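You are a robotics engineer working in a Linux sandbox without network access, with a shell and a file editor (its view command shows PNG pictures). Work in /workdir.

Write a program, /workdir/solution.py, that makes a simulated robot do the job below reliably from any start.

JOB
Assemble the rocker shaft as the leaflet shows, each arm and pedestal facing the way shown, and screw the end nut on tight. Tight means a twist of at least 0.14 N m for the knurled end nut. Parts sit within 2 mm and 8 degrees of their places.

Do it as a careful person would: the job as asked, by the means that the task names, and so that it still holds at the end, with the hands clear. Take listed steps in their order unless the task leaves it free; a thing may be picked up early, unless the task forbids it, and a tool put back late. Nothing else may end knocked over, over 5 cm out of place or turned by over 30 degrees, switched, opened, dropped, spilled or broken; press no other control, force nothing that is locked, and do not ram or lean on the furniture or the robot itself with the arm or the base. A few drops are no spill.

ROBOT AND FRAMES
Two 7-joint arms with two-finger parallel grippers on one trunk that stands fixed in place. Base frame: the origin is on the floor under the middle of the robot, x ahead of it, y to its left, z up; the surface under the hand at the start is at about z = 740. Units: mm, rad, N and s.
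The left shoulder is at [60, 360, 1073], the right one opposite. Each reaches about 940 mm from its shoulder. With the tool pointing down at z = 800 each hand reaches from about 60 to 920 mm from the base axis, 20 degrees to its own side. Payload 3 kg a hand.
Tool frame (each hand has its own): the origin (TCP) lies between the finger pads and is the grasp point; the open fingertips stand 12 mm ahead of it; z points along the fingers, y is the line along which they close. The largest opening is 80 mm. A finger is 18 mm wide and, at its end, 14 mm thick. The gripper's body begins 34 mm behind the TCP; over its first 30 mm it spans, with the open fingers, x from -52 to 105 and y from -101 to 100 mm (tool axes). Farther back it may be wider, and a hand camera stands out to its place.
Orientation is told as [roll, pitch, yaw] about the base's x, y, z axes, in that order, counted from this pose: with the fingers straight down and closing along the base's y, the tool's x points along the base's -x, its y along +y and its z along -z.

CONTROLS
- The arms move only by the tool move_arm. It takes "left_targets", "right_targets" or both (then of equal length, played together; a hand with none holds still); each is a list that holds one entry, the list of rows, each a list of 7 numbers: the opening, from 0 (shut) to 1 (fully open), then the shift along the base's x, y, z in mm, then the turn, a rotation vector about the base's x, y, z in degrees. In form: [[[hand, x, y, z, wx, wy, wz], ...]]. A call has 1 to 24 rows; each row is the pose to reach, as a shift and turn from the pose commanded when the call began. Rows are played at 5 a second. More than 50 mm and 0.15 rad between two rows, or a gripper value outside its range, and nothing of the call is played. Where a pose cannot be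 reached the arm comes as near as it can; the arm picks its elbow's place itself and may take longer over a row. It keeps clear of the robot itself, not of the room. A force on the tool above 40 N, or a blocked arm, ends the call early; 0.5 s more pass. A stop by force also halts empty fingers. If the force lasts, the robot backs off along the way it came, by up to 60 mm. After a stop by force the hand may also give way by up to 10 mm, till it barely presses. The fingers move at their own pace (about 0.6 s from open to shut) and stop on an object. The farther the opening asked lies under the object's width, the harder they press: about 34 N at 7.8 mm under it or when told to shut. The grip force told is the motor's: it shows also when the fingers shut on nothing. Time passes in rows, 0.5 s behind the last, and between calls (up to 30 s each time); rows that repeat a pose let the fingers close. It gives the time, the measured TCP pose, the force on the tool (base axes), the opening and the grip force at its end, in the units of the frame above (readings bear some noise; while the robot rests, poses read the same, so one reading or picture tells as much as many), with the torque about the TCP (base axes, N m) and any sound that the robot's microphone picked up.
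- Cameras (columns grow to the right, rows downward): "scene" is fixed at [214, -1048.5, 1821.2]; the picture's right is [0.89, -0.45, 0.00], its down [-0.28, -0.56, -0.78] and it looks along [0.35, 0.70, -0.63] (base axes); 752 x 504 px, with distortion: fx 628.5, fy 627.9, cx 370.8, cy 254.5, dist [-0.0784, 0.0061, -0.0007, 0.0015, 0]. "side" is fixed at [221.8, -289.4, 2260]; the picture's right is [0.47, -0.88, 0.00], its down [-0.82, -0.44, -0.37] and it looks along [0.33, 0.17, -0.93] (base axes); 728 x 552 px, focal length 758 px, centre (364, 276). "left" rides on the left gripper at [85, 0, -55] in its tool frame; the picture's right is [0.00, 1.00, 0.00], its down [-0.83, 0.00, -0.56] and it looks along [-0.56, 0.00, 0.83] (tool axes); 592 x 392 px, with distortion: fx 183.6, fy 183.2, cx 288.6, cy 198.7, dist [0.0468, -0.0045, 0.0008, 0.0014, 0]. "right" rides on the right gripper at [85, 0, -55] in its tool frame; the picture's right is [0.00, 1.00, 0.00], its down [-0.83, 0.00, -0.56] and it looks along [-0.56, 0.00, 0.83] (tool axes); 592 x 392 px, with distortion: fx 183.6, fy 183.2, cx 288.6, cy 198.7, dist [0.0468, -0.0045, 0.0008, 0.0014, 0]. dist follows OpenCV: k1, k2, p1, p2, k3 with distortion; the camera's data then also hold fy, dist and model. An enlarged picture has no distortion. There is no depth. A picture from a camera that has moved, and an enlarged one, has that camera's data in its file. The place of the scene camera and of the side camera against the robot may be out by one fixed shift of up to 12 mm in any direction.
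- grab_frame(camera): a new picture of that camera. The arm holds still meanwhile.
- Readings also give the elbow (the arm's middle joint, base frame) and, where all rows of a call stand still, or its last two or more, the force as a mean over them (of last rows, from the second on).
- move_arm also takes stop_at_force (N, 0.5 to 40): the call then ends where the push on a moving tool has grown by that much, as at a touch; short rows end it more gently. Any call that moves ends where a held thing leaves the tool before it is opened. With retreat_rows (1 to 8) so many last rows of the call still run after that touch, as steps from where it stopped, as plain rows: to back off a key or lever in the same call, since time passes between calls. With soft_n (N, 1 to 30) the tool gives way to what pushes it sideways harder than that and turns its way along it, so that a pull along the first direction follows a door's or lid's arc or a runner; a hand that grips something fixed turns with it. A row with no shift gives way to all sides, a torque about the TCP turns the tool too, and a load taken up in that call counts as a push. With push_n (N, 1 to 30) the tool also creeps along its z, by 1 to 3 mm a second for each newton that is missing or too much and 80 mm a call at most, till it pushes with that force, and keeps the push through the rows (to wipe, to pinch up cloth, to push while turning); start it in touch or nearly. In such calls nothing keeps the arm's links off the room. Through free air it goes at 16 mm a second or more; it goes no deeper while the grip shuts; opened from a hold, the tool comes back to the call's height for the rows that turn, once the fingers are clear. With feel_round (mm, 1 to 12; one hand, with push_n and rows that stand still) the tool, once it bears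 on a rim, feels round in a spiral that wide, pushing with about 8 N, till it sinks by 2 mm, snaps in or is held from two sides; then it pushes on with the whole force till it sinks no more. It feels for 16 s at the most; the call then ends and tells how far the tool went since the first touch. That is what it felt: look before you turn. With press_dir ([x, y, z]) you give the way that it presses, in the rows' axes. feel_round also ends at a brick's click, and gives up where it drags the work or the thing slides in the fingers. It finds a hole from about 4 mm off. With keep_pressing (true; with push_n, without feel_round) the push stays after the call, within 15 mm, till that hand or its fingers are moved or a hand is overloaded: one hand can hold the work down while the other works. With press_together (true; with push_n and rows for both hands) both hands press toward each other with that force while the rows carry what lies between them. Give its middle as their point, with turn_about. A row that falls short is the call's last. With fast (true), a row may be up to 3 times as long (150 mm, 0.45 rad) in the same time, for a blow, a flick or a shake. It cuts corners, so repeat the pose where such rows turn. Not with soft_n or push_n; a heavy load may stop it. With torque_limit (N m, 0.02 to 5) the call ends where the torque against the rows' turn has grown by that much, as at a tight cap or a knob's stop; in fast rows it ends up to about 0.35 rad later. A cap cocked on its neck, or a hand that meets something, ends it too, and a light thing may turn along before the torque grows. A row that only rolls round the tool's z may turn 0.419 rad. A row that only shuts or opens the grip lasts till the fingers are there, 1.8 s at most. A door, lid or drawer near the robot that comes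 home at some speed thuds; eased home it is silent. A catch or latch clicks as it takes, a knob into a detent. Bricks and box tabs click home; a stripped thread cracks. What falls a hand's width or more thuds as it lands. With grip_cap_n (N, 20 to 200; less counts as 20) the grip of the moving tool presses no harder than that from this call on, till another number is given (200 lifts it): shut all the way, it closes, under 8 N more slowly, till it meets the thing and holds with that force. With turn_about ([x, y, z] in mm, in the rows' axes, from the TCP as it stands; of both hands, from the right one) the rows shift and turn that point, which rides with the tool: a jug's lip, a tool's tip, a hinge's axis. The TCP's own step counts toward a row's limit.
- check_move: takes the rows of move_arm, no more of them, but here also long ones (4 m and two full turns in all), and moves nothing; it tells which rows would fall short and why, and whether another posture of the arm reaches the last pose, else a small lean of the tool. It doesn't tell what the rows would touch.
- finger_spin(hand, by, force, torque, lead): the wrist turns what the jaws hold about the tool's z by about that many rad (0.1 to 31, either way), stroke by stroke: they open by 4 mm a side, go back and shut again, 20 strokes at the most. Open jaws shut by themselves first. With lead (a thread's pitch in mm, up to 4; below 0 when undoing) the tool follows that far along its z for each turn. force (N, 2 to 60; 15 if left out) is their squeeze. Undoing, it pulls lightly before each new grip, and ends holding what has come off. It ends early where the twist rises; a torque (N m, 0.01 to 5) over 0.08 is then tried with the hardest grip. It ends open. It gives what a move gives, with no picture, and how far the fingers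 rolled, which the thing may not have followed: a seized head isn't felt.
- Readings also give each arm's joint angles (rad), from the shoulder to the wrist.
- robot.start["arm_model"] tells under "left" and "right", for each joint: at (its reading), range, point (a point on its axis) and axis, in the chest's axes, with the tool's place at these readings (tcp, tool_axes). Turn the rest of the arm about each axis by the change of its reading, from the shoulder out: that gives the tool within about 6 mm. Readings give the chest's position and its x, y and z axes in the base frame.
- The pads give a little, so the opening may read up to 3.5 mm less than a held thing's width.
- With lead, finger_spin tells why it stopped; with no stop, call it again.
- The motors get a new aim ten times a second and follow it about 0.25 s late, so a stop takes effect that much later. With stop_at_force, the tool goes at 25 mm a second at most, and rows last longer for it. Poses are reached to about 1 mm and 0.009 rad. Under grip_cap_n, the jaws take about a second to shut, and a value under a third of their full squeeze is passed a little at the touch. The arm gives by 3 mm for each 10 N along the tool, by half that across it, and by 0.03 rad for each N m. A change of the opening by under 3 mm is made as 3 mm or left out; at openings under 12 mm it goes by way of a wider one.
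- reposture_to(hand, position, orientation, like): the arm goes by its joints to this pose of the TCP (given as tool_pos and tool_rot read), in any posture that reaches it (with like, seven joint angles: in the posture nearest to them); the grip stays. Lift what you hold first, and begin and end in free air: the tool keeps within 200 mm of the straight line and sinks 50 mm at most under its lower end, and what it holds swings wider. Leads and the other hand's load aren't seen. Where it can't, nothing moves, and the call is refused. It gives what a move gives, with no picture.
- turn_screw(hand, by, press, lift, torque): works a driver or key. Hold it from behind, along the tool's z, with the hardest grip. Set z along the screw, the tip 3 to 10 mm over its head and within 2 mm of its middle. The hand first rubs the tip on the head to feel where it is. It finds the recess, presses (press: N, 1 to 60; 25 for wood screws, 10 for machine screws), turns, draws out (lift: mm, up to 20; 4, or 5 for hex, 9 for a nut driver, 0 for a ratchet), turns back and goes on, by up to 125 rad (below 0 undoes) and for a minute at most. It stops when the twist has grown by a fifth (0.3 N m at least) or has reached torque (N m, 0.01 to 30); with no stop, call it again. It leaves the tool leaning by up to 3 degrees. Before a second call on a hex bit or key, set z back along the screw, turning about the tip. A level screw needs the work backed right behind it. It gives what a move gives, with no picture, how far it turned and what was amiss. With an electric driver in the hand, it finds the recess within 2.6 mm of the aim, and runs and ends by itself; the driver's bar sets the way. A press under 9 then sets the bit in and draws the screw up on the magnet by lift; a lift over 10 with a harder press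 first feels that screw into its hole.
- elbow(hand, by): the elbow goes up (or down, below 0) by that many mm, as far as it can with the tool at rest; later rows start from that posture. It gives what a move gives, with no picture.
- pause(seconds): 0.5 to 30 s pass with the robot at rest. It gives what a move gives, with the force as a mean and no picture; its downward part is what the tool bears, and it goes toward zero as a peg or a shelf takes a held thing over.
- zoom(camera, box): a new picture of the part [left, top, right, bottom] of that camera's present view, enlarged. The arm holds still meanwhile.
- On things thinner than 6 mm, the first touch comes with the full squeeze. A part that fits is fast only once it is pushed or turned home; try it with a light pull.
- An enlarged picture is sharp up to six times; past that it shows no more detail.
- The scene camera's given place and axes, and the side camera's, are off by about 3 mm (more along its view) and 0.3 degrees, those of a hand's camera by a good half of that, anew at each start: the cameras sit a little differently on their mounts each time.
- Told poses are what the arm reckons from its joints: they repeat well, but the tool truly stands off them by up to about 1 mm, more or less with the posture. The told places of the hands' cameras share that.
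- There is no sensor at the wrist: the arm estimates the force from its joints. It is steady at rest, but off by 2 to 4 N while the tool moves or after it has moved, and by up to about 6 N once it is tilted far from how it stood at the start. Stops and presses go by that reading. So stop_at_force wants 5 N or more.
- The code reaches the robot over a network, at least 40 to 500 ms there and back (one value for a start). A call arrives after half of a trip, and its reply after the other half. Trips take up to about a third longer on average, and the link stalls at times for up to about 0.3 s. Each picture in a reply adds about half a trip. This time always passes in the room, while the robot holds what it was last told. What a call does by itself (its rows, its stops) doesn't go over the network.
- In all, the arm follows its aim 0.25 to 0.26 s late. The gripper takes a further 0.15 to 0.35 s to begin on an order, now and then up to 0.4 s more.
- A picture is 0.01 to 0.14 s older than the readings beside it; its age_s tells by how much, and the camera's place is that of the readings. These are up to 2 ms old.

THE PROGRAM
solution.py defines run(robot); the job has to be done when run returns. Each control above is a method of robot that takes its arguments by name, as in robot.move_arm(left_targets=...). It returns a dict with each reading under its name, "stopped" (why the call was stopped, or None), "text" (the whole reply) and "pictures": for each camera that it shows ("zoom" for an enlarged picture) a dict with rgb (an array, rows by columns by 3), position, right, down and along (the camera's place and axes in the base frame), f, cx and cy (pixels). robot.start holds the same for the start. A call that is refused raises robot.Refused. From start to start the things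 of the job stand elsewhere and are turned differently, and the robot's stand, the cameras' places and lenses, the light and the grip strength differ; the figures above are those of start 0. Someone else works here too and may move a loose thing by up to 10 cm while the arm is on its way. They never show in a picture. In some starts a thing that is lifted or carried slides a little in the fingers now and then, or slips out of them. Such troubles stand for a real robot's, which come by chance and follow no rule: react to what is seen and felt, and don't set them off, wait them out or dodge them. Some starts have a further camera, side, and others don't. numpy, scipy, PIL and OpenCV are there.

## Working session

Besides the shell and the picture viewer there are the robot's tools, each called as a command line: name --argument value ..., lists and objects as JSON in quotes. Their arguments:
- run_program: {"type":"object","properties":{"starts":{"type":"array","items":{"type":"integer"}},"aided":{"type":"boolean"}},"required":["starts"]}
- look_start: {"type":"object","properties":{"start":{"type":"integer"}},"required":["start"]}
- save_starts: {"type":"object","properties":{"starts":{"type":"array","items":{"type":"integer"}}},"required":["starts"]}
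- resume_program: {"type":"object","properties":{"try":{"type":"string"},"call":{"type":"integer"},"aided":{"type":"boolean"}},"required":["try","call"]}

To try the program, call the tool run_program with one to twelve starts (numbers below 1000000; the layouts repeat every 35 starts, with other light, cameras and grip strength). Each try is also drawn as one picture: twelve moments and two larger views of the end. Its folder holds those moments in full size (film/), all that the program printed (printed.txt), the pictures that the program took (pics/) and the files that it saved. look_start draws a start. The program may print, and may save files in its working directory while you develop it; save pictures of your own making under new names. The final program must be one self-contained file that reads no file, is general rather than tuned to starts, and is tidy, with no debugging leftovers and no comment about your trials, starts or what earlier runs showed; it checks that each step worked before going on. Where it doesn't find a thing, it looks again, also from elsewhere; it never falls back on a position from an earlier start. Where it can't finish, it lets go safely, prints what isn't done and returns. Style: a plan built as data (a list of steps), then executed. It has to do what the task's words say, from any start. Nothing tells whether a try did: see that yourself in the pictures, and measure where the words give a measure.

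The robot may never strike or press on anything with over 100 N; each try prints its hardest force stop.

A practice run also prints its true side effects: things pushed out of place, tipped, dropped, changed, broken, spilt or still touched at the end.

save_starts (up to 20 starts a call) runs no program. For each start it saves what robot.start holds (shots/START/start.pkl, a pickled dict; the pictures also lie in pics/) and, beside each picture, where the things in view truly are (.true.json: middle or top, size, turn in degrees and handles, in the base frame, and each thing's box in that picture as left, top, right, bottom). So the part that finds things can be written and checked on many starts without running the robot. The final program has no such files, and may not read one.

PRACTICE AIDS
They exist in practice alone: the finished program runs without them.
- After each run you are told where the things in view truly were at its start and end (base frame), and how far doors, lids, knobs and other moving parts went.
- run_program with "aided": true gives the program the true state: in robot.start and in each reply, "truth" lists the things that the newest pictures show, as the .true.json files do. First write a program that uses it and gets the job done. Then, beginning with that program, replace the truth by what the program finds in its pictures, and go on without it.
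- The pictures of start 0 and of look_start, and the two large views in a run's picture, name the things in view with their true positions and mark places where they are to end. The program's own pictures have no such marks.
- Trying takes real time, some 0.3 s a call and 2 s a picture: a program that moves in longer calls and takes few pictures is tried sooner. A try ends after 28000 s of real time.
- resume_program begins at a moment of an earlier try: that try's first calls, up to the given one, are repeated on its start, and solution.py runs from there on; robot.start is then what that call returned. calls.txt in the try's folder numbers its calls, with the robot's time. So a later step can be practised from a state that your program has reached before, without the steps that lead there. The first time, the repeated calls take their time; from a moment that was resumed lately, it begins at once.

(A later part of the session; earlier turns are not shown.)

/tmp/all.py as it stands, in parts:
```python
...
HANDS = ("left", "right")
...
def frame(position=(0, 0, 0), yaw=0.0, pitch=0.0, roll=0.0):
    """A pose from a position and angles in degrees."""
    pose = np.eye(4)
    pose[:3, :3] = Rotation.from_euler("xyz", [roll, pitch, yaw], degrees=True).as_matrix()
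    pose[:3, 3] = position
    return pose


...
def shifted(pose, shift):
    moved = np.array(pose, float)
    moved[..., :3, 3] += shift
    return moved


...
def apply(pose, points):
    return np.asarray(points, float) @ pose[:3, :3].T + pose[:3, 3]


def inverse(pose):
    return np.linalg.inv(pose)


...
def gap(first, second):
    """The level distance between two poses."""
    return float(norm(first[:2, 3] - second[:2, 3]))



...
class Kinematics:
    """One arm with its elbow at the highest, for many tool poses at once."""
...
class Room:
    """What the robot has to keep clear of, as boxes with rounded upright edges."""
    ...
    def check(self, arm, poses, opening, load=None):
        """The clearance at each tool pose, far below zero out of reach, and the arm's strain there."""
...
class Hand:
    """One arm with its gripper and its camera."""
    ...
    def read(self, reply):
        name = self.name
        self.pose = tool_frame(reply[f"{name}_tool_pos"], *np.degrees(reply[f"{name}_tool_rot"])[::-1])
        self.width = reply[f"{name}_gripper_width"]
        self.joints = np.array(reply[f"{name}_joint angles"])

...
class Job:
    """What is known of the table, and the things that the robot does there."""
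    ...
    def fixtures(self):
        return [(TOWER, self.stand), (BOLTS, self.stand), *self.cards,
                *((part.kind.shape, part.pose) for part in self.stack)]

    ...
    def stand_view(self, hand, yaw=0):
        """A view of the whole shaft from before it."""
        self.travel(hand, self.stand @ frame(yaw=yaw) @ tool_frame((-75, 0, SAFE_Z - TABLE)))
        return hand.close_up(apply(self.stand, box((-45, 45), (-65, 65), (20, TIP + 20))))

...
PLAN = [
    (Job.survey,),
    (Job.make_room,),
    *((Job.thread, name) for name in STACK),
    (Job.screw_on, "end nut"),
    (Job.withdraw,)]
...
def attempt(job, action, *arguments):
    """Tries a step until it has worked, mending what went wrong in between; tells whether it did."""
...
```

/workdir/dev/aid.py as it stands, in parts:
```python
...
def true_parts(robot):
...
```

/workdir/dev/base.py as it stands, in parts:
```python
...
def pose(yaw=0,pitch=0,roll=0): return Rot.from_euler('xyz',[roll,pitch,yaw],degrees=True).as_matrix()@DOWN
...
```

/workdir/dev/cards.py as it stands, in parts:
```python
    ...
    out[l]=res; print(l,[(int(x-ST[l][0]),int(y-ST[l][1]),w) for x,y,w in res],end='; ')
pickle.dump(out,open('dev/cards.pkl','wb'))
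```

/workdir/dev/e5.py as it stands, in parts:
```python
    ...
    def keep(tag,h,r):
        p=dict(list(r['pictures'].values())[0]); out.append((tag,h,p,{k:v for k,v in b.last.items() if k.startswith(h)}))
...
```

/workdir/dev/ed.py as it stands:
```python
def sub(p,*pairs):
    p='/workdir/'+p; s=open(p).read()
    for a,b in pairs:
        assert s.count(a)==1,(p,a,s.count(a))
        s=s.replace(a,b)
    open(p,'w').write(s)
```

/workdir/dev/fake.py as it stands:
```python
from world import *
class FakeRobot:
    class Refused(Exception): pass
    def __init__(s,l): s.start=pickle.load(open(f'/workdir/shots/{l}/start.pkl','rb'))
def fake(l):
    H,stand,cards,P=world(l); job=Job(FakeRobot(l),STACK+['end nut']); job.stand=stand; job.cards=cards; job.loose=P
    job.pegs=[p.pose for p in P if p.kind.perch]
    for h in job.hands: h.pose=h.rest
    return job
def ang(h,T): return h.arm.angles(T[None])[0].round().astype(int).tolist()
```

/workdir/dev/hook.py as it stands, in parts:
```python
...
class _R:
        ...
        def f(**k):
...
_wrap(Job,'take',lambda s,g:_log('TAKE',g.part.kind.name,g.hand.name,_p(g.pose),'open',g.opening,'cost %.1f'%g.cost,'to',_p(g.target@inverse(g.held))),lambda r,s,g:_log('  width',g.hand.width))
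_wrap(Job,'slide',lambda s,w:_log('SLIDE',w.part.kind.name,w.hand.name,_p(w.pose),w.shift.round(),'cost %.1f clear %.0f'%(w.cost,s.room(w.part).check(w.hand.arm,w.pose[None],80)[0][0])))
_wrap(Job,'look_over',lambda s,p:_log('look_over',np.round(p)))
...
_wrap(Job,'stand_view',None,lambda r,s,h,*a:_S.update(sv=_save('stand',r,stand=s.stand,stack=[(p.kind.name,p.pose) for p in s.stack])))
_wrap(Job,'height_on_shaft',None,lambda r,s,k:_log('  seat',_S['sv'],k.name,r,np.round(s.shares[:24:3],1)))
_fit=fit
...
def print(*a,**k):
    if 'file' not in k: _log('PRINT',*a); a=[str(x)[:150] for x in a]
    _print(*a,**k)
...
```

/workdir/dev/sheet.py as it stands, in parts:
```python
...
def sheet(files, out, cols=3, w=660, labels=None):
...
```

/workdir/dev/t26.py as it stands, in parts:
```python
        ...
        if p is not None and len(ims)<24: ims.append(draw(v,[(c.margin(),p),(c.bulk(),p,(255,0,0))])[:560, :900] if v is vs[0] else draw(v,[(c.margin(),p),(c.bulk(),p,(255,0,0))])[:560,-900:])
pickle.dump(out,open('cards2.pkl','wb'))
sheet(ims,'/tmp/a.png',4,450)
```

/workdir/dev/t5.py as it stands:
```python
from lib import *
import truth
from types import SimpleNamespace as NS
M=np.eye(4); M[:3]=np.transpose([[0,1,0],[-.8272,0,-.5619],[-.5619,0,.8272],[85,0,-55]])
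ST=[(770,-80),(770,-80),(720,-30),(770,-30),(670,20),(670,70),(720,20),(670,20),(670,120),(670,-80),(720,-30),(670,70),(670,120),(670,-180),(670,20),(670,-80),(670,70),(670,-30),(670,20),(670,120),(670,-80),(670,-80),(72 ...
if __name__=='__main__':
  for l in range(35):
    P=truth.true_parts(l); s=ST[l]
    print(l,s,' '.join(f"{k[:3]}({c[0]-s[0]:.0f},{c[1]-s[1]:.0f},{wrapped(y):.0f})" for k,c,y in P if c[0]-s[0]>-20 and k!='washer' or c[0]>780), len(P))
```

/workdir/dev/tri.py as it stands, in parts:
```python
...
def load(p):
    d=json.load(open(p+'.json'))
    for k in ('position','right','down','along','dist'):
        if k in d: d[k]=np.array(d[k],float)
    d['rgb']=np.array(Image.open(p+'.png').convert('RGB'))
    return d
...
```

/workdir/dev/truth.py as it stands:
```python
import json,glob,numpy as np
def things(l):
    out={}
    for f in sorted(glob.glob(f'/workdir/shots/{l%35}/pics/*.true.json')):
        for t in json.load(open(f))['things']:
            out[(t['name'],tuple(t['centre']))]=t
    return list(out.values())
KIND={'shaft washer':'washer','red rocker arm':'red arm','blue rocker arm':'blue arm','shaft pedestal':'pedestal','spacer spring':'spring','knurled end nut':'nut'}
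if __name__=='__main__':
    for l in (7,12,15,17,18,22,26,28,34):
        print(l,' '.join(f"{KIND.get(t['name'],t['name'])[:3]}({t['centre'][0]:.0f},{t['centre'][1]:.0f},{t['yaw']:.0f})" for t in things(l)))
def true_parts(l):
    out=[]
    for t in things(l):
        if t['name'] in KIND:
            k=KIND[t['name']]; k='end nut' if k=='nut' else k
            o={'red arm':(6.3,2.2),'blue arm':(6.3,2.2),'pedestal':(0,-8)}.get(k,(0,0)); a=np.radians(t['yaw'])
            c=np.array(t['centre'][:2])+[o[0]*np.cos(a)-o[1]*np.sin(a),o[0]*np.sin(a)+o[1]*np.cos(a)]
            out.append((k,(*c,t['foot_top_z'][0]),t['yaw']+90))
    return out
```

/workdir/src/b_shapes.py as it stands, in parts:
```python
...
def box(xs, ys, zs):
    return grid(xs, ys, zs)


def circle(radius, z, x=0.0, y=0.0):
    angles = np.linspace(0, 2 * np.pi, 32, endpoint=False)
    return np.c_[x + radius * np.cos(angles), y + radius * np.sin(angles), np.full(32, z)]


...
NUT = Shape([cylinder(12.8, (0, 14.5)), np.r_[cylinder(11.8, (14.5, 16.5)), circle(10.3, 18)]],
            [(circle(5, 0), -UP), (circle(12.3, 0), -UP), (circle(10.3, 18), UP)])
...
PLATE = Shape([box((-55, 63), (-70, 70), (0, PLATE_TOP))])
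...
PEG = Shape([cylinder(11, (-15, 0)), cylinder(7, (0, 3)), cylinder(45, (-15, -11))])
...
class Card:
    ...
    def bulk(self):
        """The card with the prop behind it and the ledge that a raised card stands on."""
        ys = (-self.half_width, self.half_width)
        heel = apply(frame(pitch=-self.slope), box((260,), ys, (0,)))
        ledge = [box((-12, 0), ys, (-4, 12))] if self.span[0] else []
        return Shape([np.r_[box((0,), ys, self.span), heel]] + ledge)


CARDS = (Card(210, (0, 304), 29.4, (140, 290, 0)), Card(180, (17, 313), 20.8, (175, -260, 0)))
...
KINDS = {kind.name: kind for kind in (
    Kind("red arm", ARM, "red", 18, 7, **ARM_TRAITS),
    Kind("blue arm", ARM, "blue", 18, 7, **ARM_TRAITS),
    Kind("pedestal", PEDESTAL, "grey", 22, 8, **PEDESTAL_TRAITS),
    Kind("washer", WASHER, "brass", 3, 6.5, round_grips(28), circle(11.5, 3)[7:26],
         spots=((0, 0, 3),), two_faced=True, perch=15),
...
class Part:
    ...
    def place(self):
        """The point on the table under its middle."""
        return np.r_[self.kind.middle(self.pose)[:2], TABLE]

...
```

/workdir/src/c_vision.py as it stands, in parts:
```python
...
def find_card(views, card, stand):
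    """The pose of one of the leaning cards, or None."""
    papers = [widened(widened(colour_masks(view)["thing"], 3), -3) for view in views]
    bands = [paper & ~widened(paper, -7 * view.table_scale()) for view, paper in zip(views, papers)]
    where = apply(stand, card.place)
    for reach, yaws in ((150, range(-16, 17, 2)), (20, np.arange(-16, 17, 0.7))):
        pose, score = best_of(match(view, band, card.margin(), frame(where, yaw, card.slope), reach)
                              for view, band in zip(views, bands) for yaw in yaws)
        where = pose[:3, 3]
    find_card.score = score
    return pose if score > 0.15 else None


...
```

View /tmp/a.png

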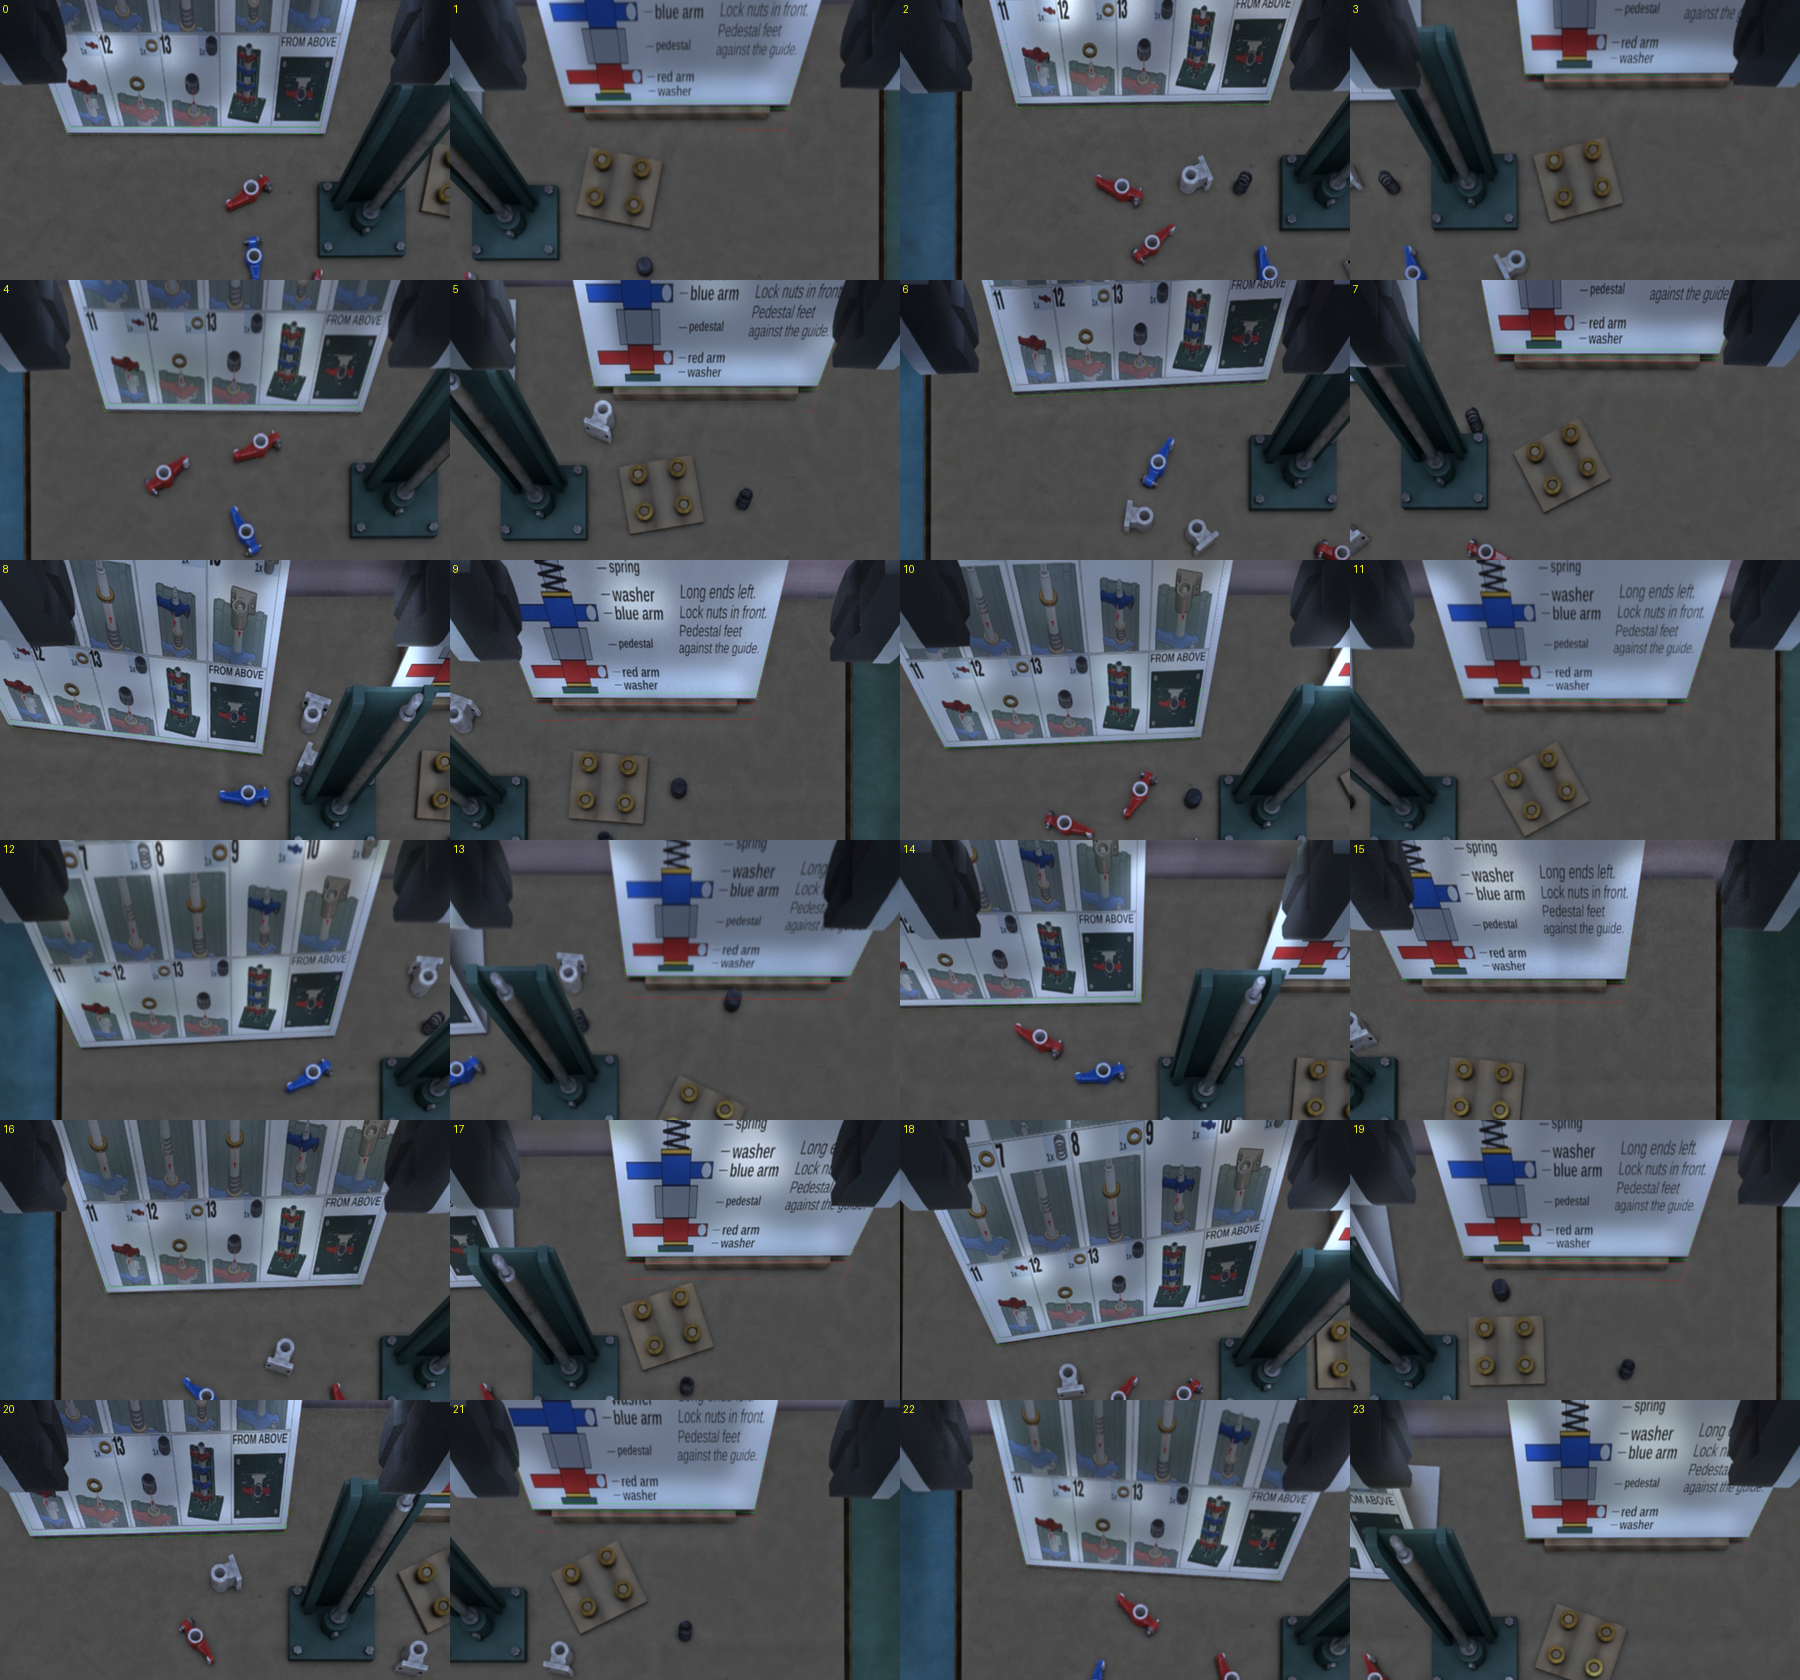

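```bash
cd /workdir/dev; python3 - <<'E'
from ed import sub
sub('src/c_vision.py',("    find_card.score = score\n    return pose if score > 0.15 else None","    return pose if score > 0.25 else None"))
sub('src/b_shapes.py',("box((260,), ys, (0,))","box((200,), ys, (0,))"))
import pickle,numpy as np
C=pickle.load(open('cards.pkl','rb')); N=pickle.load(open('cards2.pkl','rb'))
for l in range(35): print(l,np.round(C[l][0],1), N[l][0][:2,3].round() if l in N else '')
E
cat cards.py | head -40
```

```text
0 [936 146   3] [919. 144.]
1 [928 222   0] [924. 217.]
2 [898 200   0] [869. 229.]
3 [912 224   3] [923. 224.]
4 [816 342  -3] [821. 354.]
5 [800 388  -6] [795. 391.]
6 [882 322  -3] [878. 332.]
7 [804 326   3] [792. 335.]
8 [812 406  -3] [791. 407.]
9 [780 270   0] [765. 284.]
10 [838 236   0] [850. 243.]
11 [808 328   0] [810. 335.]
12 [824 430   0] [823. 427.]
13 [804 110   0] 
14 [828 294  -3] 
15 [824 238   3] [818. 235.]
16 [812 444  -6] 
17 [800 224  -6] 
18 [764 266   9] [756. 248.]
19 [800 434  -6] 
20 [828 270  -3] 
21 [808 258   0] 
22 [878 352   3] [873. 354.]
23 [846 426   6] 
24 [834 328   0] 
25 [866 264   0] 
26 [792 246  -3] 
27 [882 240   0] 
28 [808 202  -6] [811. 202.]
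29 [788 490   0] 
30 [878 280   0] 
31 [808 416  -6] 
32 [808 470   0] 
33 [788 352  -3] 
34 [870 298   0] [877. 298.]
from t5 import *
out={};ims=[]
for l in range(35):
    st=pickle.load(open(f'shots/{l}/start.pkl','rb')); V=[]
    for n in ('scene','side'):
        if n in st['pictures']:
            d=st['pictures'][n]; K=lens_of(d); rgb=d['rgb']
            if 'dist' in d: rgb=cv2.undistort(rgb,K,np.array(d['dist']))
            V.append(View(rgb,cam_of(d),K))
    res=[]
    for c in CARDS:
        face=Shape([box((0,1),(-c.half_width,c.half_width),c.span)])
        best=(-9,None)
        P=np.array([(0,y,z) for y in np.linspace(-c.half_width+4,c.half_width-4,30) for z in (c.span[0]+4,c.span[1]-4)]+[(0,y,z) for y in (-c.half_width+4,c.half_width-4) for z in np.linspace(c.span[0]+4,c.span[1]-4,20)])
        mid=np.array([0,0,sum(c.span)/2]); Q=P+np.where(np.abs(P-mid)>[1,c.half_width-5,(c.span[1]-c.span[0])/2-5],np.sign(P-mid)*9,0)
        for yaw in (range(-12,13,3) if c is CARDS[0] else (0,)):
            R=frame((0,0,740),yaw,c.slope)
            G=np.array([(ST[l][0]+c.place[0]+dx,ST[l][1]+c.place[1]+dy,0) for dx in range(-70,50,4) for dy in range(-100,110,4)])
            s=0
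            for v in V:
                a=sample(v.tone.min(2),v.project(apply(R,P)[None]+G[:,None])); b=sample(v.tone.min(2),v.project(apply(R,Q)[None]+G[:,None]))
                s=s+np.clip(a-b,-.3,.4).mean(1)
            if s.max()>best[0]: best=(s.max(),(*G[s.argmax()][:2],yaw))
        res.append(best[1])
    out[l]=res; print(l,[(int(x-ST[l][0]),int(y-ST[l][1]),w) for x,y,w in res],end='; ')
pickle.dump(out,open('dev/cards.pkl','wb'))
```

```bash
cd /workdir/dev; cat > world.py <<'E'
from t5 import *
CP=pickle.load(open('/workdir/dev/cards.pkl','rb')); CP2=pickle.load(open('/workdir/dev/cards2.pkl','rb'))
def world(l):
    st=pickle.load(open(f'/workdir/shots/{l}/start.pkl','rb'))
    H=[NS(name=h,arm=Kinematics(st['arm_model'][h],st['chest position']),mount=M,effort=lambda p:0) for h in HANDS]
    stand=frame((*ST[l],740)); P=[Part(KINDS[k],frame(c,y)) for k,c,y in truth.true_parts(l)]
    x,y,w=CP[l][0]
    cards=[(CARDS[0].bulk(),CP2[l][0] if l in CP2 else frame((x-6,y,740),w,29.4)),(CARDS[1].bulk(),frame((ST[l][0]+175.5,ST[l][1]-264.5,740),0,20.8))]
    return H,stand,cards,P
E
cat > sim.py <<'E'
"""Offline run of the real Job on a world without physics: checks planning only."""
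from fake import *
import traceback
from multiprocessing import Pool
G={}
def P(T):
    a=Rotation.from_matrix(T[:3,:3]*((-1,1,-1) if T[2,2]<-0.05 else 1)).as_euler('ZYX',degrees=True)
    return '(%.0f,%.0f,%.0f|%.0f,%.0f,%.0f)'%(*(T[:3,3]-np.r_[G['job'].stand[:2,3],0]),*a)
def log(*a): G['log'].append(' '.join(map(str,a)))
def play(s,poses,**o):
    poses=np.array(poses); job=G['job']; G['calls']+=1
    if G['calls']>900: raise RuntimeError('cap')
    room=Room([(PLATE,job.stand),*job.fixtures()])
    c=room.check(s.arm,poses,max(s.opening,s.width) if not s.load and s.opening else s.width)[0]
    c=c[(poses[:,2,3]>790)|(c<-50)|(c>-19)]
    if len(c) and c.min()<G['limit']: log('   ! clearance %.0f'%c.min(),s.name,P(poses[-1]),o); G['worst']=min(G['worst'],c.min())
    s.pose=poses[-1]; s.width=s.opening if s.opening>0 else G['width']-1
Hand.play=play; Hand.lift_elbow=lambda s:None; Hand.call=lambda s,c,**k:'the twist rose'
Hand.overlook=lambda s,area,scale:area
Hand.close_up=lambda s,p:None
def note(s,area,keep=lambda p:True):
    found=[]
    for p in list(s.loose):
        x,y=p.place()[:2]
        if area[0]<x<area[1] and area[2]<y<area[3] and keep(p):
            q=Part(p.kind,shifted(p.pose,np.r_[G['rng'].normal(0,0.4,2),0])); s.loose.remove(p); s.loose.append(q); found.append(q)
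    return found
Job.note=note
Job.look_at_load=lambda s,h:None
def wrap(name,f):
    g=getattr(Job,name)
    def h(s,*a,**k): f(s,*a,**k); return g(s,*a,**k)
    h.__name__=name; setattr(Job,name,h)
def on_take(s,g):
    G['width']=g.width; aside=gap(g.target,s.stand)>1; G['aside']+=aside
    c=s.room().check(g.hand.arm,g.pose[None],g.opening)[0][0]; c2=s.room().check(g.hand.arm,(g.target@inverse(g.held))[None],g.width+4)[0][0]
    log('ASIDE' if aside else 'take',g.part.kind.name,g.hand.name,P(g.pose),'cost %.1f clear %.0f %.0f'%(g.cost,c,c2),P(g.target@inverse(g.held)))
def on_slide(s,w):
    G['slides']+=1; c=s.room(w.part).check(w.hand.arm,np.array([shifted(w.pose,f*w.shift) for f in np.linspace(0,1,12)]),w.opening)[0].min(); G['sl'].append(round(c))
    log('SLIDE',w.part.kind.name,P(w.part.pose),w.hand.name,P(w.pose),w.shift.round(),'cost %.1f clear %.0f'%(w.cost,c))
wrap('take',on_take); wrap('slide',on_slide)
def patch():
    if hasattr(Job,'height_on_shaft'):
        def hs(s,kind):
            hand=min(s.hands,key=lambda hand:gap(hand.pose,s.stand)); s.stand_view(hand); return 0
        Job.height_on_shaft=hs
if os.path.exists('/workdir/dev/simpatch.py'): exec(open('/workdir/dev/simpatch.py').read())
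else: patch()
def print(*a,**k):
    if 'job' in G: log('PRINT',*a); G['trouble']+=not str(a[0]).startswith('nut')
def one(arg):
    l,seed=arg if isinstance(arg,tuple) else (arg,0)
    job=fake(l); G.update(job=job,log=[],calls=0,aside=0,slides=0,trouble=0,worst=9,limit=0,sl=[],rng=np.random.default_rng(l+100*seed)); t=time.process_time(); ok=True
    if 'prepare' in globals(): prepare(job,seed)
    try:
        for a,*r in PLAN[1:]:
            if not attempt(job,getattr(Job,a.__name__),*r): ok=False; break
    except Exception as e: log(traceback.format_exc()); ok=False
    open(f'/tmp/sim_{l}_{seed}.txt','w').write('\n'.join(G['log'])+'\n')
    return f"L{l}/{seed} {'ok' if ok else 'FAIL'} aside {G['aside']} slides {G['sl']} troubles {G['trouble']} worst {G['worst']:.0f} calls {G['calls']} cpu {time.process_time()-t:.0f}"
if __name__=='__main__':
    L=[tuple(map(int,a.split('/'))) if '/' in a else int(a) for a in sys.argv[1:]] or range(35)
    with Pool(2) as p:
        for r in p.imap(one,L): sys.stdout.write(r+'\n'); sys.stdout.flush()
E
OMP_NUM_THREADS=1 timeout 570 python3 sim.py
```

```text
L0/0 ok aside 2 slides [11] troubles 0 worst 9 calls 222 cpu 13
L1/0 ok aside 0 slides [] troubles 0 worst 9 calls 195 cpu 8
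L2/0 ok aside 0 slides [16] troubles 0 worst 9 calls 204 cpu 12
L3/0 FAIL aside 6 slides [] troubles 0 worst 9 calls 22 cpu 2
L4/0 ok aside 1 slides [7] troubles 0 worst 9 calls 213 cpu 10
L5/0 ok aside 3 slides [13, 2] troubles 0 worst -2 calls 250 cpu 24
L6/0 ok aside 1 slides [] troubles 0 worst 9 calls 204 cpu 10
L7/0 ok aside 0 slides [] troubles 0 worst 9 calls 197 cpu 7
L8/0 ok aside 1 slides [1] troubles 0 worst -3 calls 212 cpu 10
L9/0 ok aside 3 slides [10] troubles 0 worst 9 calls 237 cpu 15
L10/0 ok aside 2 slides [7] troubles 0 worst 9 calls 224 cpu 11
L11/0 ok aside 1 slides [] troubles 0 worst 9 calls 208 cpu 7
L12/0 ok aside 1 slides [] troubles 0 worst 9 calls 208 cpu 11
L13/0 ok aside 2 slides [0] troubles 0 worst -0 calls 221 cpu 11
L14/0 ok aside 0 slides [] troubles 0 worst 9 calls 189 cpu 7
L15/0 ok aside 0 slides [] troubles 0 worst 9 calls 193 cpu 6
L16/0 ok aside 2 slides [4] troubles 0 worst -1 calls 224 cpu 13
L17/0 ok aside 1 slides [] troubles 0 worst 9 calls 206 cpu 8
L18/0 ok aside 0 slides [] troubles 0 worst 9 calls 191 cpu 7
L19/0 ok aside 0 slides [7, 6] troubles 0 worst 9 calls 207 cpu 16
L20/0 ok aside 1 slides [13] troubles 0 worst 9 calls 213 cpu 15
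L21/0 ok aside 1 slides [] troubles 0 worst 9 calls 207 cpu 7
L22/0 ok aside 0 slides [] troubles 0 worst 9 calls 194 cpu 6
L23/0 ok aside 0 slides [11] troubles 0 worst 9 calls 194 cpu 18
L24/0 FAIL aside 1 slides [] troubles 0 worst 9 calls 143 cpu 10
L25/0 FAIL aside 0 slides [-7] troubles 0 worst -7 calls 10 cpu 15
L26/0 ok aside 1 slides [] troubles 0 worst 9 calls 209 cpu 7
L27/0 ok aside 2 slides [14] troubles 0 worst 9 calls 228 cpu 10
L28/0 ok aside 0 slides [] troubles 0 worst 9 calls 197 cpu 6
L29/0 ok aside 1 slides [] troubles 0 worst 9 calls 206 cpu 9
L30/0 ok aside 2 slides [7] troubles 0 worst 9 calls 235 cpu 13
L31/0 ok aside 0 slides [5] troubles 0 worst 9 calls 200 cpu 13
L32/0 ok aside 1 slides [4] troubles 0 worst 9 calls 216 cpu 10
L33/0 ok aside 1 slides [5] troubles 0 worst 9 calls 218 cpu 12
L34/0 ok aside 0 slides [] troubles 0 worst 9 calls 195 cpu 5
nut at 930.0
nut at 930.0
nut at 930.0
nut at 930.0
nut at 930.0
nut at 930.0
nut at 930.0
nut at 930.0
nut at 930.0
nut at 930.0
nut at 930.0
nut at 930.0
nut at 930.0
nut at 930.0
nut at 930.0
nut at 930.0
nut at 930.0
make_room - the right hand has no clear route
make_room - the right hand has no clear route
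make_room - the right hand has no clear route
make_room - the right hand has no clear route
make_room - the right hand has no clear route
make_room - the right hand has no clear route
nut at 930.0
nut at 930.0
nut at 930.0
nut at 930.0
nut at 930.0
nut at 930.0
nut at 930.0
nut at 930.0
nut at 930.0
nut at 930.0
nut at 930.0
thread pedestal - the pedestal lies where no hand can take it
thread pedestal - the pedestal lies where no hand can take it
thread pedestal - the pedestal lies where no hand can take it
thread pedestal - the pedestal lies where no hand can take it
thread pedestal - the pedestal lies where no hand can take it
thread pedestal - the pedestal lies where no hand can take it
make_room - the right hand has no clear route
make_room - the right hand has no clear route
make_room - the right hand has no clear route
make_room - the right hand has no clear route
make_room - the right hand has no clear route
make_room - the right hand has no clear route
nut at 930.0
nut at 930.0
nut at 930.0
nut at 930.0
```

```bash
cd /workdir/dev; python3 - <<'E'
from ed import sub
sub('dev/sim.py',("def one(arg):","import lib; lib.print=print\ndef one(arg):"))
E
cat > top.py <<'E'
from fake import *
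def top(job,extra=(),k=1.5):
    im=np.full((int(420*k),int(520*k),3),255,np.uint8); s=job.stand[:2,3]
    def px(P): return np.int32(np.c_[260-(P[:,1]-s[1]),300-(P[:,0]-s[0])]*k)
    for sh,p in [(PLATE,job.stand),*job.fixtures(),*((PEG,q) for q in job.pegs)]:
        for so in sh.solids: cv2.polylines(im,[cv2.convexHull(px(apply(p,so)))],True,(0,100,0),1)
    for p in job.loose:
        for so in p.kind.shape.solids: cv2.fillConvexPoly(im,cv2.convexHull(px(apply(p.pose,so))),{'red':(220,0,0),'blue':(0,0,220),'brass':(200,160,0)}.get(p.kind.colour,(150,150,150) if p.kind.facing else (0,0,0) if p.kind.shape is NUT else (200,0,200)))
    for B in extra:
        for b in B: cv2.circle(im,tuple(px(b[None])[0]),int(b[3]*k),(0,150,255),1)
    return im
if __name__=='__main__':
    L=[int(a) for a in sys.argv[1:]]
    sheet([top(fake(l)) for l in L],'/tmp/a.png',4,460,[f'L{l} {ST[l]}' for l in L])
    im=np.array(Image.open('/tmp/a.png')); m=(im[...,0]>200)&(im[...,1]>200)&(im[...,2]<170); im[m]=0; Image.fromarray(im).save('/tmp/a.png')
E
OMP_NUM_THREADS=1 python3 top.py 24 25 5 8 13 16 3 19 31 32 33 30; for l in 24 25 5 8 13 16; do echo L$l; grep -v '^take' /tmp/sim_${l}_0.txt | head -8 | cut -c1-170; done
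```

```text
L24
ASIDE blue arm left (50,163,759|-60,0,7) cost 9.1 clear 7 20 (-240,-71,759|-0,0,0)
L25
SLIDE pedestal (172,-6,740|-107,0,0) right (100,-25,783|-117,60,-21) [-55. -46.   0.] cost 35.2 clear -7
   ! clearance -4 right (100,-25,798|-117,60,-21) {'stop_at_force': 15}
   ! clearance -6 right (100,-25,778|-117,60,-21) {'stop_at_force': 7}
   ! clearance -7 right (44,-72,778|-117,60,-21) {'stop_at_force': 16}
L5
ASIDE blue arm left (31,138,756|-68,0,0) cost 7.0 clear 8 20 (-170,-70,756|-8,0,0)
SLIDE pedestal (79,25,740|65,0,0) left (95,-16,794|-162,-21,24) [23.  8.  0.] cost 11.4 clear 13
ASIDE pedestal left (102,35,759|65,20,0) cost 8.2 clear 3 20 (-247,-150,759|5,20,0)
SLIDE pedestal (155,37,740|-19,0,0) left (193,6,792|63,15,-21) [-68.  25.   0.] cost 17.7 clear 2
   ! clearance -2 left (125,31,787|63,15,-21) {'stop_at_force': 16}
ASIDE pedestal left (89,63,764|-1,10,-14) cost 11.3 clear 5 20 (-169,-228,764|-1,10,0)
L8
SLIDE blue arm (179,-35,740|-80,0,0) left (152,2,791|180,15,-30) [-46. -39.   0.] cost 16.7 clear 1
   ! clearance -3 left (152,2,786|180,15,-30) {'stop_at_force': 7}
   ! clearance -3 left (106,-36,786|180,15,-30) {'stop_at_force': 16}
ASIDE blue arm right (131,-74,757|10,-18,0) cost 9.7 clear 8 20 (-248,-81,757|160,-18,0)
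L13
ASIDE pedestal left (103,320,759|6,0,0) cost 3.9 clear 7 20 (-190,0,759|6,0,0)
ASIDE blue arm left (91,180,756|-33,-9,0) cost 9.7 clear 5 20 (-249,100,756|177,-9,0)
SLIDE blue arm (190,34,740|50,0,0) right (220,49,801|-45,24,42) [-64. -54.   0.] cost 13.4 clear -0
   ! clearance -0 right (220,49,816|-45,24,42) {'stop_at_force': 15}
   ! clearance -0 right (220,49,796|-45,24,42) {'stop_at_force': 7}
   ! clearance -0 right (155,-5,796|-45,24,42) {'stop_at_force': 16}
L16
ASIDE pedestal left (168,52,764|46,10,-14) cost 9.9 clear 7 20 (-188,-68,764|-14,10,0)
SLIDE end nut (125,-35,740|-61,0,0) left (124,-73,796|180,-3,33) [-25. 142.   0.] cost 9.0 clear 4
   ! clearance -1 left (124,-73,791|180,-3,33) {'stop_at_force': 7}
   ! clearance -1 left (99,68,791|180,-3,33) {'stop_at_force': 16}
ASIDE end nut left (103,107,758|179,-9,0) cost 6.0 clear 7 20 (-249,-170,758|179,-9,0)
```

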